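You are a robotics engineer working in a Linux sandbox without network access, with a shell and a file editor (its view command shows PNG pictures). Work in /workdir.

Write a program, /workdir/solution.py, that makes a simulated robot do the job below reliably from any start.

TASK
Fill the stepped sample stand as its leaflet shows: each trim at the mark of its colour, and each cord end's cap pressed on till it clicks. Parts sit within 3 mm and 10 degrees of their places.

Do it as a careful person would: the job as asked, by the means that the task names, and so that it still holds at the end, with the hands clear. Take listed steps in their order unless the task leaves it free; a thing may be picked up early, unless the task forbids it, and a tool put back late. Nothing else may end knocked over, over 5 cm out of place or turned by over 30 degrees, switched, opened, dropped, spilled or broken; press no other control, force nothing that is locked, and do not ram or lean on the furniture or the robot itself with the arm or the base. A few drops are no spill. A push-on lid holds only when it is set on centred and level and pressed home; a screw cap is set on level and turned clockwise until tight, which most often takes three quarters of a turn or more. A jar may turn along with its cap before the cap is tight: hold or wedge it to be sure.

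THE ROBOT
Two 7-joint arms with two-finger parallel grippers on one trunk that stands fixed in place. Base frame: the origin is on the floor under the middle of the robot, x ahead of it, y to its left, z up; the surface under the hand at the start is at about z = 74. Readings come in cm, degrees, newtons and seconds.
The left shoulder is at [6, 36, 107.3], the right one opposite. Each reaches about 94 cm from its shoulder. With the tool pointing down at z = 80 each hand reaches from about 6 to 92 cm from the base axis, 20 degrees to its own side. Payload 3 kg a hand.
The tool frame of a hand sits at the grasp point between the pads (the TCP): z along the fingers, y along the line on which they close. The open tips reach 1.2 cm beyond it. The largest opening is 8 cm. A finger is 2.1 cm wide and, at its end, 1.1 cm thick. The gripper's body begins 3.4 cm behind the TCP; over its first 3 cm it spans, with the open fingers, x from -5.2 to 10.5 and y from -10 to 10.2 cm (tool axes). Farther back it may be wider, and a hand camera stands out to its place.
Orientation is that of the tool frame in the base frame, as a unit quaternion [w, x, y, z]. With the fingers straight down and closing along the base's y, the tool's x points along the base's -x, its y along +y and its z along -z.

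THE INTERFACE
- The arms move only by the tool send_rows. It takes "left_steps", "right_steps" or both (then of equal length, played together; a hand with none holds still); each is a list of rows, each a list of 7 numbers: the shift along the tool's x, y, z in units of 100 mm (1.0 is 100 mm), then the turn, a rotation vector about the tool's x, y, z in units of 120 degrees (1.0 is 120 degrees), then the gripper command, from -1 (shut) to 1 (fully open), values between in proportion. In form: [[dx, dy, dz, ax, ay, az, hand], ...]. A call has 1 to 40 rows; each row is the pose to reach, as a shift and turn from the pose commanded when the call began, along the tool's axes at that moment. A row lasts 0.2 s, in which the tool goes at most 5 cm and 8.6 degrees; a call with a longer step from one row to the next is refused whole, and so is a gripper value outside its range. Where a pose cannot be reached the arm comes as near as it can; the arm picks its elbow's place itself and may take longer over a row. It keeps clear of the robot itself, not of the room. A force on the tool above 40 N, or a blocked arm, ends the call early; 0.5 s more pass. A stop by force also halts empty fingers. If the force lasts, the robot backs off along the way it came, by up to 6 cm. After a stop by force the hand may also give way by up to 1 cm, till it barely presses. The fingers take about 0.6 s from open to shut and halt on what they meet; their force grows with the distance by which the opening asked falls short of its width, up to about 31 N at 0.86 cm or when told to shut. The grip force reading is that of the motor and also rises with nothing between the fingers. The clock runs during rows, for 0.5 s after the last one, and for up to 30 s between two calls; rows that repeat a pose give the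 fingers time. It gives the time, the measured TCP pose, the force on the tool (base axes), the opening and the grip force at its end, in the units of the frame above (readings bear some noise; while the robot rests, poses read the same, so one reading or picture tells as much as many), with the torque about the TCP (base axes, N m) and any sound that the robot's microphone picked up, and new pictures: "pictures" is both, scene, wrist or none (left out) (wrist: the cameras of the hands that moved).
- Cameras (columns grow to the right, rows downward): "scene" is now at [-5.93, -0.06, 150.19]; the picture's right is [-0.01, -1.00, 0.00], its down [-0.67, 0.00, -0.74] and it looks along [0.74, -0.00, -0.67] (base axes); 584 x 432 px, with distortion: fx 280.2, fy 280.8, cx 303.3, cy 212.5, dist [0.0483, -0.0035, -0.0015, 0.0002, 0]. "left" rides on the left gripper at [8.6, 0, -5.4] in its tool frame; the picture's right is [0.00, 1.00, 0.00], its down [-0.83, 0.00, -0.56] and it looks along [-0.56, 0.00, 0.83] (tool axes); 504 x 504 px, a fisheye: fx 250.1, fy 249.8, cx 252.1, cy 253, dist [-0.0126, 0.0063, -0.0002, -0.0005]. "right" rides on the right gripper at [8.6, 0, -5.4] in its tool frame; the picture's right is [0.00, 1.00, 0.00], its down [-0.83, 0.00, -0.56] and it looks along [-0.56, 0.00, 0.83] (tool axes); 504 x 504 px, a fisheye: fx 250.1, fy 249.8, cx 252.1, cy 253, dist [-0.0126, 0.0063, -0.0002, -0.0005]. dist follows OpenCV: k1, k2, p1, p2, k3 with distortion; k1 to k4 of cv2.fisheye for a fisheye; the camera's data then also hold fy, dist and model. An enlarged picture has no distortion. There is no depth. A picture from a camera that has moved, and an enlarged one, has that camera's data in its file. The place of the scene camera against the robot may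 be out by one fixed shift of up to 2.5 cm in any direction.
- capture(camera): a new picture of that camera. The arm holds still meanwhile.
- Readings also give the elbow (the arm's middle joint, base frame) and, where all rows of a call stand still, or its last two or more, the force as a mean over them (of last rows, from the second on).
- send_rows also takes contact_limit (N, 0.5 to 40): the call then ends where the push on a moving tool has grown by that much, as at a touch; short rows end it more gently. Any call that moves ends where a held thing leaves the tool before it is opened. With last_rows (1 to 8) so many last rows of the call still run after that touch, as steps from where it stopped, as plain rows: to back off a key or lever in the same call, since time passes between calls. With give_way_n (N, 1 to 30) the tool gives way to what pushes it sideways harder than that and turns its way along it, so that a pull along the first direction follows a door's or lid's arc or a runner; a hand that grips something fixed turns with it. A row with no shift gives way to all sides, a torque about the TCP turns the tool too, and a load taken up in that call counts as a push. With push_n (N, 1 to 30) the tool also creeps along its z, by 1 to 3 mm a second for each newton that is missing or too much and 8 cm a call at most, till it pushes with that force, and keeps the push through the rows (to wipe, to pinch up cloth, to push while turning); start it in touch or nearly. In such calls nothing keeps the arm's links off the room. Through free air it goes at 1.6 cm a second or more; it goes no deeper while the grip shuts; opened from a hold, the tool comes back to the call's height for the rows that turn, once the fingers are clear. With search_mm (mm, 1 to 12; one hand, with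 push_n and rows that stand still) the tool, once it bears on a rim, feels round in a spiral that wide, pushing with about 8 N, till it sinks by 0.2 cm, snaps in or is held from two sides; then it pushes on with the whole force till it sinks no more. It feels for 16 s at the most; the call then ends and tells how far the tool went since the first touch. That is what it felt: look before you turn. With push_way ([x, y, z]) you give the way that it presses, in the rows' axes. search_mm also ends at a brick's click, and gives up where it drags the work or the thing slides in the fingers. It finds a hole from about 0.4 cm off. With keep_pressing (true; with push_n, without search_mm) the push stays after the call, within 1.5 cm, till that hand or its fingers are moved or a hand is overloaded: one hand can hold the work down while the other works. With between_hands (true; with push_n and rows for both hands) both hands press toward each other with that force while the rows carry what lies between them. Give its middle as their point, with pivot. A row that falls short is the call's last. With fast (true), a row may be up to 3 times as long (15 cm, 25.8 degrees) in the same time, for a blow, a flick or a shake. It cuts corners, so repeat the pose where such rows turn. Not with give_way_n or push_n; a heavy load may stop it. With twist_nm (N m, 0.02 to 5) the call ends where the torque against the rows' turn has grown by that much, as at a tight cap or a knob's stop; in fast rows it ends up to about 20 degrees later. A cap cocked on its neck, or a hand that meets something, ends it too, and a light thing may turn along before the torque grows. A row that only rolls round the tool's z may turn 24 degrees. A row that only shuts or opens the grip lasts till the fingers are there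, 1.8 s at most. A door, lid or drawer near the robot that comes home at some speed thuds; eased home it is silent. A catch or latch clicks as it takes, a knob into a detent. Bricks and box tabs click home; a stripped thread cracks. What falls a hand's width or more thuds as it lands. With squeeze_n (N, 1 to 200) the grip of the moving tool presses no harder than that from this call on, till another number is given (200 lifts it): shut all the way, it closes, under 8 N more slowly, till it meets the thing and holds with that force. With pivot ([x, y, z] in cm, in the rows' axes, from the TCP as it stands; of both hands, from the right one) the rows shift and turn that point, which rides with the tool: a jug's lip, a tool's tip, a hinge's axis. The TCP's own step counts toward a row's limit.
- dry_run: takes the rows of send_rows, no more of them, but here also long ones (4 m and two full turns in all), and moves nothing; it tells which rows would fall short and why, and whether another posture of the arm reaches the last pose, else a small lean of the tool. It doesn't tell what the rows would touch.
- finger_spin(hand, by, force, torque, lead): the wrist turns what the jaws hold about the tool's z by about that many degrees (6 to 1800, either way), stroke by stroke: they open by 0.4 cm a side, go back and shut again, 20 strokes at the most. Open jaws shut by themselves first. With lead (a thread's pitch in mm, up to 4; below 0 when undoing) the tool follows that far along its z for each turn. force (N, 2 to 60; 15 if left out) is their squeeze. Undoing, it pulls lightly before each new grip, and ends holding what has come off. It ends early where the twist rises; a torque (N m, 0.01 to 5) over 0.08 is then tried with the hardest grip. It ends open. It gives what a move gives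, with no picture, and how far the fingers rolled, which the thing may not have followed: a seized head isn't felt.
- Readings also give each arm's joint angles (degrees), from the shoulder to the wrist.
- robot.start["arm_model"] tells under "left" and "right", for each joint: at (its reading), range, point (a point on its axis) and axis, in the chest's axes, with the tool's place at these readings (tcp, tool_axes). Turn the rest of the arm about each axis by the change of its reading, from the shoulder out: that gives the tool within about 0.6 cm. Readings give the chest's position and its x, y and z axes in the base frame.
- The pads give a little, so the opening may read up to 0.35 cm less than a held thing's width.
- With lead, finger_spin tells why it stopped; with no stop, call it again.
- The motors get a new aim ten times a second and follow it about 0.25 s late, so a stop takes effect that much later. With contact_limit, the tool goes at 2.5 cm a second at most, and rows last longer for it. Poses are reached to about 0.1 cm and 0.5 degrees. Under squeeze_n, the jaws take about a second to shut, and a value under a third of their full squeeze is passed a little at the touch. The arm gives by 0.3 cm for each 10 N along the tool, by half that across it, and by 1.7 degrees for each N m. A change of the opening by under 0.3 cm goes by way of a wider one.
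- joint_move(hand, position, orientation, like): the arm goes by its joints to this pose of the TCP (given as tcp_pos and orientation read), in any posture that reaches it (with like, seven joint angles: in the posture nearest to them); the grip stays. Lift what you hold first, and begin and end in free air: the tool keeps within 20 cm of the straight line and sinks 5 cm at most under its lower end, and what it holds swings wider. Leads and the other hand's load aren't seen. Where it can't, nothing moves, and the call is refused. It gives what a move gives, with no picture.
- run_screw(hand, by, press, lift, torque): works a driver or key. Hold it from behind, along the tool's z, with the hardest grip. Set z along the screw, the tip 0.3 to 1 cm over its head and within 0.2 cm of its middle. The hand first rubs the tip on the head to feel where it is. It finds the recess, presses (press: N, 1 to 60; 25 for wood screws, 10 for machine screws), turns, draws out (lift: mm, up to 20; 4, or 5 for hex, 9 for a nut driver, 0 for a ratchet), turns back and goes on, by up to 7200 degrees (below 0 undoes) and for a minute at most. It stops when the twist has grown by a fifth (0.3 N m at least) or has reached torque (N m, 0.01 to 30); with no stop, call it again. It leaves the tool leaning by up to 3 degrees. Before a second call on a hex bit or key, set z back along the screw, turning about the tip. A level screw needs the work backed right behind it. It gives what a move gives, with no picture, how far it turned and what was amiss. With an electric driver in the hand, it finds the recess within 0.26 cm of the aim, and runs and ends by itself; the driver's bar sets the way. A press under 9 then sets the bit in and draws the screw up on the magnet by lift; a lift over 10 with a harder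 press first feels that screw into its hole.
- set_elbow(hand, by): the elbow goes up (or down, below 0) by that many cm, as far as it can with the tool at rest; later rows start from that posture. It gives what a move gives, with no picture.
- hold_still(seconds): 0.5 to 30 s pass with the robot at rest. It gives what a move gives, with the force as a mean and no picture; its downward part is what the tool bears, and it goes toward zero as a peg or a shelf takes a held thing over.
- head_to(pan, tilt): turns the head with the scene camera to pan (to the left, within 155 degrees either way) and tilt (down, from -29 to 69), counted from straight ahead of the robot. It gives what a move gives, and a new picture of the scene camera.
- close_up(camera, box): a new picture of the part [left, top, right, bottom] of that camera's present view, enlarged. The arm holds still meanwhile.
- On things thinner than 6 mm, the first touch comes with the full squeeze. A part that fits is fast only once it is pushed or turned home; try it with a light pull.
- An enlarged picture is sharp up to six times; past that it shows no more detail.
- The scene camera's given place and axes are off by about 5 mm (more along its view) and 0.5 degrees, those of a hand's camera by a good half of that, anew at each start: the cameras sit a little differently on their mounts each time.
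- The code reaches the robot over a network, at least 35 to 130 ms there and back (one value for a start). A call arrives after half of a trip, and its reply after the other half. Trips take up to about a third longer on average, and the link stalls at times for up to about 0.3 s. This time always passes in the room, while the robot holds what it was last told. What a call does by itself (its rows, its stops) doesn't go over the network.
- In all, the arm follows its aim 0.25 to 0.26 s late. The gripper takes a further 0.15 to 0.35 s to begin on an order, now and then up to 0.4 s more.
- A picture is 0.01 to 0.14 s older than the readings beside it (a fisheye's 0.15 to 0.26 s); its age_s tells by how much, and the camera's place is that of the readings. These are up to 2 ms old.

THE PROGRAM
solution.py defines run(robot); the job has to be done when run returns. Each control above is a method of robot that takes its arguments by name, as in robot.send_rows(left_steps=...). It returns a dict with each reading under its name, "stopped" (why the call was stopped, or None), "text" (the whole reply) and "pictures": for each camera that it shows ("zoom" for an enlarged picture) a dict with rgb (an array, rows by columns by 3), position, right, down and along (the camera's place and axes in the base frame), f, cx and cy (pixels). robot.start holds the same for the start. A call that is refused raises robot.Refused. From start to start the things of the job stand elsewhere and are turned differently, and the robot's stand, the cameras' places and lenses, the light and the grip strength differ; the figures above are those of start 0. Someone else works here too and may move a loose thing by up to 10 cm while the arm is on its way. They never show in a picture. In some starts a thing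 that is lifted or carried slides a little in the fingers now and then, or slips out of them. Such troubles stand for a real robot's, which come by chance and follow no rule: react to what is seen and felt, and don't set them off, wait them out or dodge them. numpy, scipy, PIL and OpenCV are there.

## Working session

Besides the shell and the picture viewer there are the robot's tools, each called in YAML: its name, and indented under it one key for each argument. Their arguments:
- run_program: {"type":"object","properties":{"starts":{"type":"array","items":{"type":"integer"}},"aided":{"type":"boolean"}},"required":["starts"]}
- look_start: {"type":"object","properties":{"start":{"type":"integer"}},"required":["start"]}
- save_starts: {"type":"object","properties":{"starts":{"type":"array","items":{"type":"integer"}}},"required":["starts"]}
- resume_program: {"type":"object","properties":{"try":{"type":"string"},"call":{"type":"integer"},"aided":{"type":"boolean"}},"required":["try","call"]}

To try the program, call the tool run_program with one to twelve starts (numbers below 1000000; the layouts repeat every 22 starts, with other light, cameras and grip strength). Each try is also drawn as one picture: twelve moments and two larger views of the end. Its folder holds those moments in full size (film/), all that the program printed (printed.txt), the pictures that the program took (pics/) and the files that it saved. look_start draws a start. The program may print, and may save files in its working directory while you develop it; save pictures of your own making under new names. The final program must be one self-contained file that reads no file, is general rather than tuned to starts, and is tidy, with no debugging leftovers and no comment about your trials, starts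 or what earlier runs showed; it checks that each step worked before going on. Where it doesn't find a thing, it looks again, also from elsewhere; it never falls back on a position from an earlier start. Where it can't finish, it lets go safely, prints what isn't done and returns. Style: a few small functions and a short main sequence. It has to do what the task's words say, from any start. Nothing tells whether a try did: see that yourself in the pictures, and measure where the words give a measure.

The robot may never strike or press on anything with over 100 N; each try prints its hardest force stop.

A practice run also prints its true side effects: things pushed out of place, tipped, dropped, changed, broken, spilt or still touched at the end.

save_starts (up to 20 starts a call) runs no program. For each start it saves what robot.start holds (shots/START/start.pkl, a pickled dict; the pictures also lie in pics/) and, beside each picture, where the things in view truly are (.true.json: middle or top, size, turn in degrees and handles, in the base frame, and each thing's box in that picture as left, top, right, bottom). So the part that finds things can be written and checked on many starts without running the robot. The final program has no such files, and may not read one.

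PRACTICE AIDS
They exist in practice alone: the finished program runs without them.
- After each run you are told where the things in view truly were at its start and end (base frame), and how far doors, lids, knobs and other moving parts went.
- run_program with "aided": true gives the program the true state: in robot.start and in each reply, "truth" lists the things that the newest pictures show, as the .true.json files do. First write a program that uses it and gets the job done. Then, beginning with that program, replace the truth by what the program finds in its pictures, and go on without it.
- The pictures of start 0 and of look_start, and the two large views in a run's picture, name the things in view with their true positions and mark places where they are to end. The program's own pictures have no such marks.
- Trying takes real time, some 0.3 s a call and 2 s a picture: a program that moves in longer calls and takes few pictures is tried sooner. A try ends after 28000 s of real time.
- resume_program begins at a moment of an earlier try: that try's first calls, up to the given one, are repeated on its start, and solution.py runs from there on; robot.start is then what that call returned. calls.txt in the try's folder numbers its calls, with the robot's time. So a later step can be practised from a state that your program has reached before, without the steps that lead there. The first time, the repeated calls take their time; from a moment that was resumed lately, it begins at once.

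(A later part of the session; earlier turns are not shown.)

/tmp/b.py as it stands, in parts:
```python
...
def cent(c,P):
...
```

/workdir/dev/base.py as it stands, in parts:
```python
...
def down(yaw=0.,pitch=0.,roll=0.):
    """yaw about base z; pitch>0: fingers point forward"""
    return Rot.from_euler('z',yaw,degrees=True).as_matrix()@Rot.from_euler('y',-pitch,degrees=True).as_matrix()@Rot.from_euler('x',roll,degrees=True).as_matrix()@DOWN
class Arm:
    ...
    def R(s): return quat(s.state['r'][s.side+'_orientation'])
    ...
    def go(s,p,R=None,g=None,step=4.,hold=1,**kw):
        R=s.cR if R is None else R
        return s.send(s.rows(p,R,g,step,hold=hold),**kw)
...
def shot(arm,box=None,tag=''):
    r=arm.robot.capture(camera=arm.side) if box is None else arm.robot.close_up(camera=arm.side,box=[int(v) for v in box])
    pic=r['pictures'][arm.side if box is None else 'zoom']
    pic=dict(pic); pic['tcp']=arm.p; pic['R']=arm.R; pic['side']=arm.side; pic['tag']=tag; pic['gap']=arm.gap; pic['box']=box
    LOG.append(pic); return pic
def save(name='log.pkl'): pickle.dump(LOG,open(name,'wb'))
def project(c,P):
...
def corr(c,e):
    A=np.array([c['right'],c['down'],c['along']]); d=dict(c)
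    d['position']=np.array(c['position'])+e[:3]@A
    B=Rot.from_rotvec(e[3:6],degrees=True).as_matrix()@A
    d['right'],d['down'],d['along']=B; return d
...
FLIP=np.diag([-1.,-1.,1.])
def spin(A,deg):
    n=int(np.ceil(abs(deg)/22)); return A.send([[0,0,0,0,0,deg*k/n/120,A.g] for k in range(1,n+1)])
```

```bash
cd /workdir; cat > /tmp/e.py <<'E'
import sys; sys.path.insert(0,'/workdir/dev')
from base import *
from scipy.optimize import least_squares
np.set_printoptions(precision=3,suppress=True,linewidth=170)
LOG=[]
for r in('004','005','007','008'): 
    for c in pickle.load(open(f'runs/{r}_start0/log.pkl','rb')): c['run']=r; LOG.append(c)
MK=np.array([[0,v,0] for v in(12.2,7.4,2.6,-2.6,-7.4,-12.2)]+[[6.2,v,1.6] for v in(9,.6,-8.4)]+[[11.7,v,3.2] for v in(11,4.6,-2.4,-10)])
exec(open('/tmp/b.py').read().split("def cent")[1].split("def corr")[0].join(["def cent",""]))
E,_=pickle.load(open('/tmp/ba.pkl','rb'))
def world(s): return MK@Rot.from_rotvec([s[4],s[5],s[3]],degrees=True).as_matrix().T+s[:3]
for side in('left','right'):
  for tilt in(0,1):
    x=np.r_[E[side],75.05,1.82,75.48,0,0,0]; cs=[c for c in LOG if c['side']==side]; obs=[]
    for i,c in enumerate(cs):
        cc=corr(c,x[:6])
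        for j,P in enumerate(world(x[6:])):
            r=cent(cc,P)
            if r is not None and abs(r[2][0]-1)<0.1 and abs(r[2][1]-2.2)<0.1: obs.append((i,j,project(cc,r[0]),c['f']/np.linalg.norm(P-c['position'])))
    def res(x):
        P=world(x[6:]); k=[corr(c,x[:6]) for c in cs]
        return np.concatenate([(project(k[i],P[j])-u)/s for i,j,u,s in obs]+[x[10:]*(0.01 if tilt else 100)])
    o=least_squares(res,x,loss='soft_l1',f_scale=0.03); r=o.fun[:-2].reshape(-1,2)
    print(side,len(obs),np.sqrt((r**2).mean()).round(3),o.x)
    I=np.array([q[0] for q in obs])
  print([ (cs[i]['run'],*(r[I==i].mean(0)*100).round().astype(int).tolist()) for i in np.unique(I) if cs[i]['run']!='004' or cs[i]['box'] is None])
  E[side]=o.x[:6]
pickle.dump((E,0),open('/tmp/ba2.pkl','wb'))
E
python /tmp/e.py
```

```text
left 128 0.021 [-0.071 -0.482 -0.067 -0.101  0.168 -0.257 74.982  1.816 75.524  0.022 -0.     0.   ]
left 128 0.02 [-0.071 -0.477 -0.07  -0.113  0.171 -0.24  74.985  1.816 75.523  0.005 -0.088  0.005]
[('004', 1, -1), ('004', -1, 1), ('004', 0, -1), ('004', 3, 0), ('004', -1, 1), ('004', -1, -1), ('004', 0, 0), ('004', 0, 4), ('004', -1, 1), ('004', 0, 1), ('005', 3, 2), ('005', 0, 0), ('005', 1, -1), ('007', 0, -7), ('008', 0, 1), ('008', 0, -1), ('008', -4, -2)]
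right 162 0.047 [ 0.101 -0.317 -0.625  0.232  0.656  0.198 75.11   1.774 75.433  0.013 -0.     0.   ]
right 162 0.047 [ 0.103 -0.31  -0.627  0.221  0.661  0.209 75.108  1.773 75.44   0.009 -0.049  0.059]
[('004', 0, 1), ('004', 0, -1), ('004', 0, -1), ('004', 0, 0), ('004', 0, 0), ('004', 0, 0), ('004', 2, 1), ('004', 0, 0), ('004', -3, -1), ('004', 1, 2), ('005', -14, 11), ('005', -11, 2), ('007', -8, -16), ('007', 1, -3), ('007', -2, -4), ('007', -3, -6), ('007', 1, -5), ('007', -4, -3), ('007', -2, -5), ('007', 2, 1), ('008', 2, 4), ('008', -2, -6), ('008', 8, -13), ('008', -4, 1), ('008', 2, -1), ('008', 6, 2)]
```

```bash
cd /workdir; cat > solution.py <<'E'
import sys; sys.path.insert(0,'/workdir/dev')
from base import *
def run(robot):
    st={'r':robot.start}
    L=Arm(robot,'left',st); R=Arm(robot,'right',st)
    L.go([55,38,100],down()); R.go([55,-38,100],down())
    for A,sg in ((R,-1),(L,1)):
        for p,o in (([76,10,90],(0,0)),([74,4,87],(-30,5))):
            A.go([p[0],sg*p[1],p[2]],down(sg*o[0],o[1]),hold=2); shot(A,tag='cal')
        A.go([66,sg*14,93],down()); spin(A,sg*180)
        for p,o in (([75,8,88],(0,15)),([77,2,87],(-35,30)),([78,4,86],(5,55))):
            A.go([p[0],sg*p[1],p[2]],down(sg*o[0],o[1])@FLIP,hold=2); shot(A,tag='cal')
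        shot(A,[292,290,452,450],tag='finger')
        A.go([62,sg*6,92],down(0,20)@FLIP,hold=2); shot(A,tag='beads')
        A.go([67,sg*29,92],down(0,25)@FLIP,hold=2); shot(A,tag='board')
        A.go([60,sg*36,95])
    save()
E
```

```text
(no output)
```

run_program:
  starts: [0,1,2,3,5,7,8,10,13,14,17,19]

```text
start 0: the program ran to its end; ended at 46 s after 38 calls; force stops 0; side effects: none; picture: runs/009_start0/film.png
truly, at the start (base frame, cm): d-ring middle [67.8, 25.7, 76.2], turned -69.0 degrees; d-ring middle [74.7, 36.5, 76.3], turned -69.0 degrees; d-ring middle [82.3, 31.3, 76.4], turned -69.0 degrees; d-ring middle [65.0, 32.8, 76.6], turned -69.0 degrees; strap slider middle [77.5, 29.4, 76.3], turned -69.0 degrees; strap slider middle [69.9, 34.6, 76.3], turned -69.0 degrees; strap slider middle [79.6, 38.4, 76.3], turned -69.0 degrees; cord end bell middle [80.9, -34.7, 76.2], turned -106.0 degrees; cord end bell middle [83.7, -24.7, 76.2], turned -106.0 degrees; cord end bell middle [82.3, -29.7, 76.2], turned -106.0 degrees; cord bead middle [67.4, -11.2, 75.1], turned -85.0 degrees; cord bead middle [67.9, -3.3, 75.1], turned -69.0 degrees; cord bead middle [64.3, 1.5, 75.1], turned -128.0 degrees; cord end cap middle [76.2, -27.9, 75.8], turned -106.0 degrees; cord end cap middle [74.7, -32.9, 75.8], turned -106.0 degrees; cord end cap middle [77.6, -22.9, 75.8], turned -106.0 degrees
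truly, at the end (base frame, cm): d-ring middle [67.8, 25.7, 76.2], turned -69.0 degrees; d-ring middle [74.7, 36.5, 76.3], turned -69.0 degrees; d-ring middle [82.3, 31.3, 76.4], turned -69.0 degrees; d-ring middle [65.0, 32.8, 76.6], turned -69.0 degrees; strap slider middle [77.5, 29.4, 76.3], turned -69.0 degrees; strap slider middle [69.9, 34.6, 76.3], turned -69.0 degrees; strap slider middle [79.6, 38.4, 76.3], turned -69.0 degrees; cord end bell middle [80.9, -34.7, 76.2], turned -106.0 degrees; cord end bell middle [83.7, -24.7, 76.2], turned -106.0 degrees; cord end bell middle [82.3, -29.7, 76.2], turned -106.0 degrees; cord bead middle [67.4, -11.2, 75.1], turned -85.0 degrees; cord bead middle [67.9, -3.3, 75.1], turned -69.0 degrees; cord bead middle [64.3, 1.5, 75.1], turned -128.0 degrees; cord end cap middle [76.2, -27.9, 75.8], turned -106.0 degrees; cord end cap middle [74.7, -32.9, 75.8], turned -106.0 degrees; cord end cap middle [77.6, -22.9, 75.8], turned -106.0 degrees

start 1: the program ran to its end; ended at 48 s after 38 calls; force stops 0; side effects: none; picture: runs/009_start1/film.png
truly, at the start (base frame, cm): d-ring middle [67.9, 31.9, 76.2], turned -103.0 degrees; d-ring middle [79.8, 36.9, 76.3], turned -103.0 degrees; d-ring middle [83.1, 28.3, 76.4], turned -103.0 degrees; d-ring middle [69.7, 39.3, 76.6], turned -103.0 degrees; strap slider middle [78.1, 29.5, 76.3], turned -103.0 degrees; strap slider middle [74.8, 38.1, 76.3], turned -103.0 degrees; strap slider middle [84.9, 35.7, 76.3], turned -103.0 degrees; cord end bell middle [77.6, -31.5, 76.2], turned -83.0 degrees; cord end bell middle [76.3, -21.2, 76.2], turned -83.0 degrees; cord end bell middle [76.9, -26.4, 76.2], turned -83.0 degrees; cord bead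 middle [62.3, 5.5, 75.1], turned -104.0 degrees; cord bead middle [65.0, 12.2, 75.1], turned -71.0 degrees; cord bead middle [66.9, -4.5, 75.1], turned -93.0 degrees; cord end cap middle [70.6, -27.2, 75.8], turned -83.0 degrees; cord end cap middle [71.2, -32.3, 75.8], turned -83.0 degrees; cord end cap middle [69.9, -22.0, 75.8], turned -83.0 degrees
truly, at the end (base frame, cm): d-ring middle [67.9, 31.9, 76.2], turned -103.0 degrees; d-ring middle [79.8, 36.9, 76.3], turned -103.0 degrees; d-ring middle [83.1, 28.3, 76.4], turned -103.0 degrees; d-ring middle [69.7, 39.3, 76.6], turned -103.0 degrees; strap slider middle [78.1, 29.5, 76.3], turned -103.0 degrees; strap slider middle [74.8, 38.1, 76.3], turned -103.0 degrees; strap slider middle [84.9, 35.7, 76.3], turned -103.0 degrees; cord end bell middle [77.6, -31.5, 76.2], turned -83.0 degrees; cord end bell middle [76.3, -21.2, 76.2], turned -83.0 degrees; cord end bell middle [76.9, -26.4, 76.2], turned -83.0 degrees; cord bead middle [62.3, 5.5, 75.1], turned -104.0 degrees; cord bead middle [65.0, 12.2, 75.1], turned -71.0 degrees; cord bead middle [66.9, -4.5, 75.1], turned -93.0 degrees; cord end cap middle [70.6, -27.2, 75.8], turned -83.0 degrees; cord end cap middle [71.2, -32.3, 75.8], turned -83.0 degrees; cord end cap middle [69.9, -22.0, 75.8], turned -83.0 degrees

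start 2: the program ran to its end; ended at 46 s after 38 calls; force stops 0; side effects: none; picture: runs/009_start2/film.png
truly, at the start (base frame, cm): d-ring middle [60.3, 24.5, 76.2], turned -87.0 degrees; d-ring middle [70.3, 32.6, 76.3], turned -87.0 degrees; d-ring middle [75.8, 25.3, 76.4], turned -87.0 degrees; d-ring middle [59.9, 32.1, 76.6], turned -87.0 degrees; strap slider middle [70.6, 25.0, 76.3], turned -87.0 degrees; strap slider middle [65.1, 32.4, 76.3], turned -87.0 degrees; strap slider middle [75.5, 32.9, 76.3], turned -87.0 degrees; cord end bell middle [71.2, -30.5, 76.2], turned -108.0 degrees; cord end bell middle [74.4, -20.6, 76.2], turned -108.0 degrees; cord end bell middle [72.8, -25.6, 76.2], turned -108.0 degrees; cord bead middle [62.2, -4.5, 75.1], turned -110.0 degrees; cord bead middle [65.4, 14.0, 75.1], turned -68.0 degrees; cord bead middle [65.0, 7.1, 75.1], turned -126.0 degrees; cord end cap middle [66.7, -23.6, 75.8], turned -108.0 degrees; cord end cap middle [65.1, -28.6, 75.8], turned -108.0 degrees; cord end cap middle [68.3, -18.7, 75.8], turned -108.0 degrees
truly, at the end (base frame, cm): d-ring middle [60.3, 24.5, 76.2], turned -87.0 degrees; d-ring middle [70.3, 32.6, 76.3], turned -87.0 degrees; d-ring middle [75.8, 25.3, 76.4], turned -87.0 degrees; d-ring middle [59.9, 32.1, 76.6], turned -87.0 degrees; strap slider middle [70.6, 25.0, 76.3], turned -87.0 degrees; strap slider middle [65.1, 32.4, 76.3], turned -87.0 degrees; strap slider middle [75.5, 32.9, 76.3], turned -87.0 degrees; cord end bell middle [71.2, -30.5, 76.2], turned -108.0 degrees; cord end bell middle [74.4, -20.6, 76.2], turned -108.0 degrees; cord end bell middle [72.8, -25.6, 76.2], turned -108.0 degrees; cord bead middle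 [62.2, -4.5, 75.1], turned -110.0 degrees; cord bead middle [65.4, 14.0, 75.1], turned -68.0 degrees; cord bead middle [65.0, 7.1, 75.1], turned -126.0 degrees; cord end cap middle [66.7, -23.6, 75.8], turned -108.0 degrees; cord end cap middle [65.1, -28.6, 75.8], turned -108.0 degrees; cord end cap middle [68.3, -18.7, 75.8], turned -108.0 degrees

start 3: the program ran to its end; ended at 48 s after 38 calls; force stops 0; side effects: none; picture: runs/009_start3/film.png
truly, at the start (base frame, cm): d-ring middle [69.3, 34.7, 76.2], turned -120.0 degrees; d-ring middle [82.1, 36.0, 76.3], turned -120.0 degrees; d-ring middle [82.7, 26.9, 76.4], turned -120.0 degrees; d-ring middle [73.1, 41.3, 76.6], turned -120.0 degrees; strap slider middle [78.2, 29.5, 76.3], turned -120.0 degrees; strap slider middle [77.6, 38.7, 76.3], turned -120.0 degrees; strap slider middle [86.6, 33.4, 76.3], turned -120.0 degrees; cord end bell middle [82.2, -36.1, 76.2], turned -113.0 degrees; cord end bell middle [86.3, -26.5, 76.2], turned -113.0 degrees; cord end bell middle [84.3, -31.3, 76.2], turned -113.0 degrees; cord bead middle [65.4, -5.3, 75.1], turned -78.0 degrees; cord bead middle [67.3, 15.7, 75.1], turned -115.0 degrees; cord bead middle [66.1, -0.7, 75.1], turned -65.0 degrees; cord end cap middle [78.4, -28.8, 75.8], turned -113.0 degrees; cord end cap middle [76.3, -33.6, 75.8], turned -113.0 degrees; cord end cap middle [80.4, -24.0, 75.8], turned -113.0 degrees
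truly, at the end (base frame, cm): d-ring middle [69.3, 34.7, 76.2], turned -120.0 degrees; d-ring middle [82.1, 36.0, 76.3], turned -120.0 degrees; d-ring middle [82.7, 26.9, 76.4], turned -120.0 degrees; d-ring middle [73.1, 41.3, 76.6], turned -120.0 degrees; strap slider middle [78.2, 29.5, 76.3], turned -120.0 degrees; strap slider middle [77.6, 38.7, 76.3], turned -120.0 degrees; strap slider middle [86.6, 33.4, 76.3], turned -120.0 degrees; cord end bell middle [82.2, -36.1, 76.2], turned -113.0 degrees; cord end bell middle [86.3, -26.5, 76.2], turned -113.0 degrees; cord end bell middle [84.3, -31.3, 76.2], turned -113.0 degrees; cord bead middle [65.4, -5.3, 75.1], turned -78.0 degrees; cord bead middle [67.3, 15.7, 75.1], turned -115.0 degrees; cord bead middle [66.1, -0.7, 75.1], turned -65.0 degrees; cord end cap middle [78.4, -28.8, 75.8], turned -113.0 degrees; cord end cap middle [76.3, -33.6, 75.8], turned -113.0 degrees; cord end cap middle [80.4, -24.0, 75.8], turned -113.0 degrees

start 5: the program ran to its end; ended at 46 s after 38 calls; force stops 0; side effects: none; picture: runs/009_start5/film.png
truly, at the start (base frame, cm): d-ring middle [69.6, 28.2, 76.2], turned -107.0 degrees; d-ring middle [81.7, 32.5, 76.3], turned -107.0 degrees; d-ring middle [84.5, 23.8, 76.4], turned -107.0 degrees; d-ring middle [71.7, 35.5, 76.6], turned -107.0 degrees; strap slider middle [79.6, 25.3, 76.3], turned -107.0 degrees; strap slider middle [76.7, 34.0, 76.3], turned -107.0 degrees; strap slider middle [86.7, 31.1, 76.3], turned -107.0 degrees; cord end bell middle [71.6, -27.8, 76.2], turned -77.0 degrees; cord end bell middle [69.3, -17.7, 76.2], turned -77.0 degrees; cord end bell middle [70.4, -22.7, 76.2], turned -77.0 degrees;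 cord bead middle [70.6, -6.4, 75.1], turned -76.0 degrees; cord bead middle [70.3, 15.0, 75.1], turned -64.0 degrees; cord bead middle [69.5, 3.4, 75.1], turned -53.0 degrees; cord end cap middle [64.2, -24.2, 75.8], turned -77.0 degrees; cord end cap middle [65.4, -29.2, 75.8], turned -77.0 degrees; cord end cap middle [63.0, -19.1, 75.8], turned -77.0 degrees
truly, at the end (base frame, cm): d-ring middle [69.6, 28.2, 76.2], turned -107.0 degrees; d-ring middle [81.7, 32.5, 76.3], turned -107.0 degrees; d-ring middle [84.5, 23.8, 76.4], turned -107.0 degrees; d-ring middle [71.7, 35.5, 76.6], turned -107.0 degrees; strap slider middle [79.6, 25.3, 76.3], turned -107.0 degrees; strap slider middle [76.7, 34.0, 76.3], turned -107.0 degrees; strap slider middle [86.7, 31.1, 76.3], turned -107.0 degrees; cord end bell middle [71.6, -27.8, 76.2], turned -77.0 degrees; cord end bell middle [69.3, -17.7, 76.2], turned -77.0 degrees; cord end bell middle [70.4, -22.7, 76.2], turned -77.0 degrees; cord bead middle [70.6, -6.4, 75.1], turned -76.0 degrees; cord bead middle [70.3, 15.0, 75.1], turned -64.0 degrees; cord bead middle [69.5, 3.4, 75.1], turned -53.0 degrees; cord end cap middle [64.2, -24.2, 75.8], turned -77.0 degrees; cord end cap middle [65.4, -29.2, 75.8], turned -77.0 degrees; cord end cap middle [63.0, -19.1, 75.8], turned -77.0 degrees

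start 7: the program ran to its end; ended at 49 s after 38 calls; force stops 0; side effects: none; picture: runs/009_start7/film.png
truly, at the start (base frame, cm): d-ring middle [70.0, 23.6, 76.2], turned -73.0 degrees; d-ring middle [77.7, 33.9, 76.3], turned -73.0 degrees; d-ring middle [84.9, 28.1, 76.4], turned -73.0 degrees; d-ring middle [67.8, 30.9, 76.6], turned -73.0 degrees; strap slider middle [79.9, 26.6, 76.3], turned -73.0 degrees; strap slider middle [72.7, 32.4, 76.3], turned -73.0 degrees; strap slider middle [82.7, 35.4, 76.3], turned -73.0 degrees; cord end bell middle [85.0, -30.2, 76.2], turned -96.0 degrees; cord end bell middle [86.1, -19.8, 76.2], turned -96.0 degrees; cord end bell middle [85.5, -25.0, 76.2], turned -96.0 degrees; cord bead middle [67.7, -4.0, 75.1], turned -118.0 degrees; cord bead middle [68.6, 13.1, 75.1], turned -66.0 degrees; cord bead middle [70.5, 1.5, 75.1], turned -114.0 degrees; cord end cap middle [79.2, -24.3, 75.8], turned -96.0 degrees; cord end cap middle [78.6, -29.5, 75.8], turned -96.0 degrees; cord end cap middle [79.7, -19.1, 75.8], turned -96.0 degrees
truly, at the end (base frame, cm): d-ring middle [70.0, 23.6, 76.2], turned -73.0 degrees; d-ring middle [77.7, 33.9, 76.3], turned -73.0 degrees; d-ring middle [84.9, 28.1, 76.4], turned -73.0 degrees; d-ring middle [67.8, 30.9, 76.6], turned -73.0 degrees; strap slider middle [79.9, 26.6, 76.3], turned -73.0 degrees; strap slider middle [72.7, 32.4, 76.3], turned -73.0 degrees; strap slider middle [82.7, 35.4, 76.3], turned -73.0 degrees; cord end bell middle [85.0, -30.2, 76.2], turned -96.0 degrees; cord end bell middle [86.1, -19.8, 76.2], turned -96.0 degrees; cord end bell middle [85.5, -25.0, 76.2], turned -96.0 degrees; cord bead middle [67.7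, -4.0, 75.1], turned -118.0 degrees; cord bead middle [68.6, 13.1, 75.1], turned -66.0 degrees; cord bead middle [70.5, 1.5, 75.1], turned -114.0 degrees; cord end cap middle [79.2, -24.3, 75.8], turned -96.0 degrees; cord end cap middle [78.6, -29.5, 75.8], turned -96.0 degrees; cord end cap middle [79.7, -19.1, 75.8], turned -96.0 degrees

start 8: the program ran to its end; ended at 46 s after 38 calls; force stops 0; side effects: none; picture: runs/009_start8/film.png
truly, at the start (base frame, cm): d-ring middle [69.0, 25.3, 76.2], turned -80.0 degrees; d-ring middle [77.9, 34.6, 76.3], turned -80.0 degrees; d-ring middle [84.4, 28.1, 76.4], turned -80.0 degrees; d-ring middle [67.7, 32.8, 76.6], turned -80.0 degrees; strap slider middle [79.3, 27.2, 76.3], turned -80.0 degrees; strap slider middle [72.8, 33.7, 76.3], turned -80.0 degrees; strap slider middle [83.0, 35.6, 76.3], turned -80.0 degrees; cord end bell middle [85.7, -30.6, 76.2], turned -62.0 degrees; cord end bell middle [80.8, -21.5, 76.2], turned -62.0 degrees; cord end bell middle [83.3, -26.0, 76.2], turned -62.0 degrees; cord bead middle [63.0, -0.6, 75.1], turned -62.0 degrees; cord bead middle [71.3, 17.4, 75.1], turned -96.0 degrees; cord bead middle [69.7, -2.1, 75.1], turned -89.0 degrees; cord end cap middle [77.6, -29.0, 75.8], turned -62.0 degrees; cord end cap middle [80.0, -33.6, 75.8], turned -62.0 degrees; cord end cap middle [75.2, -24.5, 75.8], turned -62.0 degrees
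truly, at the end (base frame, cm): d-ring middle [69.0, 25.3, 76.2], turned -80.0 degrees; d-ring middle [77.9, 34.6, 76.3], turned -80.0 degrees; d-ring middle [84.4, 28.1, 76.4], turned -80.0 degrees; d-ring middle [67.7, 32.8, 76.6], turned -80.0 degrees; strap slider middle [79.3, 27.2, 76.3], turned -80.0 degrees; strap slider middle [72.8, 33.7, 76.3], turned -80.0 degrees; strap slider middle [83.0, 35.6, 76.3], turned -80.0 degrees; cord end bell middle [85.7, -30.6, 76.2], turned -62.0 degrees; cord end bell middle [80.8, -21.5, 76.2], turned -62.0 degrees; cord end bell middle [83.3, -26.0, 76.2], turned -62.0 degrees; cord bead middle [63.0, -0.6, 75.1], turned -62.0 degrees; cord bead middle [71.3, 17.4, 75.1], turned -96.0 degrees; cord bead middle [69.7, -2.1, 75.1], turned -89.0 degrees; cord end cap middle [77.6, -29.0, 75.8], turned -62.0 degrees; cord end cap middle [80.0, -33.6, 75.8], turned -62.0 degrees; cord end cap middle [75.2, -24.5, 75.8], turned -62.0 degrees

start 10: the program ran to its end; ended at 50 s after 38 calls; force stops 0; side effects: none; picture: runs/009_start10/film.png
truly, at the start (base frame, cm): d-ring middle [67.5, 25.9, 76.2], turned -86.0 degrees; d-ring middle [77.4, 34.2, 76.3], turned -86.0 degrees; d-ring middle [83.1, 26.9, 76.4], turned -86.0 degrees; d-ring middle [67.0, 33.5, 76.6], turned -86.0 degrees; strap slider middle [77.9, 26.6, 76.3], turned -86.0 degrees; strap slider middle [72.2, 33.8, 76.3], turned -86.0 degrees; strap slider middle [82.5, 34.5, 76.3], turned -86.0 degrees; cord end bell middle [78.3, -30.5, 76.2], turned -60.0 degrees; cord end bell middle [73.1, -21.5, 76.2], turned -60.0 degrees; cord end bell middle [75.7, -26.0, 76.2], turned -60.0 degrees; cord bead middle [69.0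, -8.0, 75.1], turned -66.0 degrees; cord bead middle [64.6, 11.5, 75.1], turned -117.0 degrees; cord bead middle [69.8, 10.1, 75.1], turned -64.0 degrees; cord end cap middle [70.2, -29.2, 75.8], turned -60.0 degrees; cord end cap middle [72.8, -33.7, 75.8], turned -60.0 degrees; cord end cap middle [67.6, -24.7, 75.8], turned -60.0 degrees
truly, at the end (base frame, cm): d-ring middle [67.5, 25.9, 76.2], turned -86.0 degrees; d-ring middle [77.4, 34.2, 76.3], turned -86.0 degrees; d-ring middle [83.1, 26.9, 76.4], turned -86.0 degrees; d-ring middle [67.0, 33.5, 76.6], turned -86.0 degrees; strap slider middle [77.9, 26.6, 76.3], turned -86.0 degrees; strap slider middle [72.2, 33.8, 76.3], turned -86.0 degrees; strap slider middle [82.5, 34.5, 76.3], turned -86.0 degrees; cord end bell middle [78.3, -30.5, 76.2], turned -60.0 degrees; cord end bell middle [73.1, -21.5, 76.2], turned -60.0 degrees; cord end bell middle [75.7, -26.0, 76.2], turned -60.0 degrees; cord bead middle [69.0, -8.0, 75.1], turned -66.0 degrees; cord bead middle [64.6, 11.5, 75.1], turned -117.0 degrees; cord bead middle [69.8, 10.1, 75.1], turned -64.0 degrees; cord end cap middle [70.2, -29.2, 75.8], turned -60.0 degrees; cord end cap middle [72.8, -33.7, 75.8], turned -60.0 degrees; cord end cap middle [67.6, -24.7, 75.8], turned -60.0 degrees

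start 13: the program ran to its end; ended at 47 s after 38 calls; force stops 0; side effects: none; picture: runs/009_start13/film.png
truly, at the start (base frame, cm): d-ring middle [71.4, 32.7, 76.2], turned -108.0 degrees; d-ring middle [83.6, 36.8, 76.3], turned -108.0 degrees; d-ring middle [86.3, 28.0, 76.4], turned -108.0 degrees; d-ring middle [73.7, 39.9, 76.6], turned -108.0 degrees; strap slider middle [81.4, 29.5, 76.3], turned -108.0 degrees; strap slider middle [78.7, 38.3, 76.3], turned -108.0 degrees; strap slider middle [88.6, 35.2, 76.3], turned -108.0 degrees; cord end bell middle [79.3, -33.1, 76.2], turned -98.0 degrees; cord end bell middle [80.8, -22.8, 76.2], turned -98.0 degrees; cord end bell middle [80.1, -27.9, 76.2], turned -98.0 degrees; cord bead middle [62.5, -2.1, 75.1], turned -118.0 degrees; cord bead middle [65.0, 9.2, 75.1], turned -91.0 degrees; cord bead middle [64.8, 2.7, 75.1], turned -83.0 degrees; cord end cap middle [73.8, -27.0, 75.8], turned -98.0 degrees; cord end cap middle [73.0, -32.1, 75.8], turned -98.0 degrees; cord end cap middle [74.5, -21.9, 75.8], turned -98.0 degrees
truly, at the end (base frame, cm): d-ring middle [71.4, 32.7, 76.2], turned -108.0 degrees; d-ring middle [83.6, 36.8, 76.3], turned -108.0 degrees; d-ring middle [86.3, 28.0, 76.4], turned -108.0 degrees; d-ring middle [73.7, 39.9, 76.6], turned -108.0 degrees; strap slider middle [81.4, 29.5, 76.3], turned -108.0 degrees; strap slider middle [78.7, 38.3, 76.3], turned -108.0 degrees; strap slider middle [88.6, 35.2, 76.3], turned -108.0 degrees; cord end bell middle [79.3, -33.1, 76.2], turned -98.0 degrees; cord end bell middle [80.8, -22.8, 76.2], turned -98.0 degrees; cord end bell middle [80.1, -27.9, 76.2], turned -98.0 degrees; cord bead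 middle [62.5, -2.1, 75.1], turned -118.0 degrees; cord bead middle [65.0, 9.2, 75.1], turned -91.0 degrees; cord bead middle [64.8, 2.7, 75.1], turned -83.0 degrees; cord end cap middle [73.8, -27.0, 75.8], turned -98.0 degrees; cord end cap middle [73.0, -32.1, 75.8], turned -98.0 degrees; cord end cap middle [74.5, -21.9, 75.8], turned -98.0 degrees

start 14: the program ran to its end; ended at 46 s after 38 calls; force stops 0; side effects: none; picture: runs/009_start14/film.png
truly, at the start (base frame, cm): d-ring middle [70.1, 26.8, 76.2], turned -91.0 degrees; d-ring middle [80.6, 34.2, 76.3], turned -91.0 degrees; d-ring middle [85.7, 26.5, 76.4], turned -91.0 degrees; d-ring middle [70.2, 34.4, 76.6], turned -91.0 degrees; strap slider middle [80.5, 26.6, 76.3], turned -91.0 degrees; strap slider middle [75.4, 34.3, 76.3], turned -91.0 degrees; strap slider middle [85.8, 34.1, 76.3], turned -91.0 degrees; cord end bell middle [71.9, -28.3, 76.2], turned -76.0 degrees; cord end bell middle [69.4, -18.2, 76.2], turned -76.0 degrees; cord end bell middle [70.7, -23.2, 76.2], turned -76.0 degrees; cord bead middle [65.8, -11.0, 75.1], turned -100.0 degrees; cord bead middle [64.1, 10.6, 75.1], turned -63.0 degrees; cord bead middle [66.3, -2.6, 75.1], turned -122.0 degrees; cord end cap middle [64.5, -24.8, 75.8], turned -76.0 degrees; cord end cap middle [65.7, -29.9, 75.8], turned -76.0 degrees; cord end cap middle [63.2, -19.8, 75.8], turned -76.0 degrees
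truly, at the end (base frame, cm): d-ring middle [70.1, 26.8, 76.2], turned -91.0 degrees; d-ring middle [80.6, 34.2, 76.3], turned -91.0 degrees; d-ring middle [85.7, 26.5, 76.4], turned -91.0 degrees; d-ring middle [70.2, 34.4, 76.6], turned -91.0 degrees; strap slider middle [80.5, 26.6, 76.3], turned -91.0 degrees; strap slider middle [75.4, 34.3, 76.3], turned -91.0 degrees; strap slider middle [85.8, 34.1, 76.3], turned -91.0 degrees; cord end bell middle [71.9, -28.3, 76.2], turned -76.0 degrees; cord end bell middle [69.4, -18.2, 76.2], turned -76.0 degrees; cord end bell middle [70.7, -23.2, 76.2], turned -76.0 degrees; cord bead middle [65.8, -11.0, 75.1], turned -100.0 degrees; cord bead middle [64.1, 10.6, 75.1], turned -63.0 degrees; cord bead middle [66.3, -2.6, 75.1], turned -122.0 degrees; cord end cap middle [64.5, -24.8, 75.8], turned -76.0 degrees; cord end cap middle [65.7, -29.9, 75.8], turned -76.0 degrees; cord end cap middle [63.2, -19.8, 75.8], turned -76.0 degrees

start 17: the program ran to its end; ended at 48 s after 38 calls; force stops 0; side effects: none; picture: runs/009_start17/film.png
truly, at the start (base frame, cm): d-ring middle [64.8, 26.6, 76.2], turned -81.0 degrees; d-ring middle [73.8, 35.7, 76.3], turned -81.0 degrees; d-ring middle [80.2, 29.0, 76.4], turned -81.0 degrees; d-ring middle [63.6, 34.1, 76.6], turned -81.0 degrees; strap slider middle [75.0, 28.2, 76.3], turned -81.0 degrees; strap slider middle [68.7, 34.9, 76.3], turned -81.0 degrees; strap slider middle [79.0, 36.6, 76.3], turned -81.0 degrees; cord end bell middle [85.0, -30.7, 76.2], turned -81.0 degrees; cord end bell middle [83.3, -20.5, 76.2], turned -81.0 degrees; cord end bell middle [84.2, -25.6, 76.2], turned -81.0 degrees; cord bead middle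 [64.8, -2.9, 75.1], turned -119.0 degrees; cord bead middle [69.4, 8.7, 75.1], turned -102.0 degrees; cord bead middle [68.4, 3.7, 75.1], turned -103.0 degrees; cord end cap middle [77.9, -26.6, 75.8], turned -81.0 degrees; cord end cap middle [78.7, -31.8, 75.8], turned -81.0 degrees; cord end cap middle [77.0, -21.5, 75.8], turned -81.0 degrees
truly, at the end (base frame, cm): d-ring middle [64.8, 26.6, 76.2], turned -81.0 degrees; d-ring middle [73.8, 35.7, 76.3], turned -81.0 degrees; d-ring middle [80.2, 29.0, 76.4], turned -81.0 degrees; d-ring middle [63.6, 34.1, 76.6], turned -81.0 degrees; strap slider middle [75.0, 28.2, 76.3], turned -81.0 degrees; strap slider middle [68.7, 34.9, 76.3], turned -81.0 degrees; strap slider middle [79.0, 36.6, 76.3], turned -81.0 degrees; cord end bell middle [85.0, -30.7, 76.2], turned -81.0 degrees; cord end bell middle [83.3, -20.5, 76.2], turned -81.0 degrees; cord end bell middle [84.2, -25.6, 76.2], turned -81.0 degrees; cord bead middle [64.8, -2.9, 75.1], turned -119.0 degrees; cord bead middle [69.4, 8.7, 75.1], turned -102.0 degrees; cord bead middle [68.4, 3.7, 75.1], turned -103.0 degrees; cord end cap middle [77.9, -26.6, 75.8], turned -81.0 degrees; cord end cap middle [78.7, -31.8, 75.8], turned -81.0 degrees; cord end cap middle [77.0, -21.5, 75.8], turned -81.0 degrees

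start 19: the program ran to its end; ended at 46 s after 38 calls; force stops 0; side effects: none; picture: runs/009_start19/film.png
truly, at the start (base frame, cm): d-ring middle [68.6, 30.9, 76.2], turned -113.0 degrees; d-ring middle [81.2, 33.7, 76.3], turned -113.0 degrees; d-ring middle [82.9, 24.7, 76.4], turned -113.0 degrees; d-ring middle [71.6, 37.8, 76.6], turned -113.0 degrees; strap slider middle [78.2, 26.7, 76.3], turned -113.0 degrees; strap slider middle [76.4, 35.8, 76.3], turned -113.0 degrees; strap slider middle [85.9, 31.6, 76.3], turned -113.0 degrees; cord end bell middle [81.0, -33.8, 76.2], turned -99.0 degrees; cord end bell middle [82.6, -23.6, 76.2], turned -99.0 degrees; cord end bell middle [81.8, -28.7, 76.2], turned -99.0 degrees; cord bead middle [69.4, -9.5, 75.1], turned -75.0 degrees; cord bead middle [65.4, -4.1, 75.1], turned -75.0 degrees; cord bead middle [67.7, 5.7, 75.1], turned -52.0 degrees; cord end cap middle [75.4, -27.7, 75.8], turned -99.0 degrees; cord end cap middle [74.7, -32.9, 75.8], turned -99.0 degrees; cord end cap middle [76.2, -22.6, 75.8], turned -99.0 degrees
truly, at the end (base frame, cm): d-ring middle [68.6, 30.9, 76.2], turned -113.0 degrees; d-ring middle [81.2, 33.7, 76.3], turned -113.0 degrees; d-ring middle [82.9, 24.7, 76.4], turned -113.0 degrees; d-ring middle [71.6, 37.8, 76.6], turned -113.0 degrees; strap slider middle [78.2, 26.7, 76.3], turned -113.0 degrees; strap slider middle [76.4, 35.8, 76.3], turned -113.0 degrees; strap slider middle [85.9, 31.6, 76.3], turned -113.0 degrees; cord end bell middle [81.0, -33.8, 76.2], turned -99.0 degrees; cord end bell middle [82.6, -23.6, 76.2], turned -99.0 degrees; cord end bell middle [81.8, -28.7, 76.2], turned -99.0 degrees; cord bead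 middle [69.4, -9.5, 75.1], turned -75.0 degrees; cord bead middle [65.4, -4.1, 75.1], turned -75.0 degrees; cord bead middle [67.7, 5.7, 75.1], turned -52.0 degrees; cord end cap middle [75.4, -27.7, 75.8], turned -99.0 degrees; cord end cap middle [74.7, -32.9, 75.8], turned -99.0 degrees; cord end cap middle [76.2, -22.6, 75.8], turned -99.0 degrees
```

```bash
cd /workdir; ls runs; python - <<'E'
import pickle,glob,cv2,numpy as np
rows=[]
for d in sorted(glob.glob('runs/009_*'))[:12:2]:
    L=pickle.load(open(d+'/log.pkl','rb'))
    rows.append(np.hstack([cv2.resize(L[i]['rgb'],None,fx=.6,fy=.6,interpolation=cv2.INTER_AREA) for i in(0,3,6,7,12,15)]))
cv2.imwrite('/tmp/m.png',np.vstack(rows)[...,::-1])
E
```

```text
002_start0
003_start0
004_start0
005_start0
006_start0
007_start0
008_start0
008_start1
009_start0
009_start1
009_start10
009_start13
009_start14
009_start17
009_start19
009_start2
009_start3
009_start5
009_start7
009_start8
```

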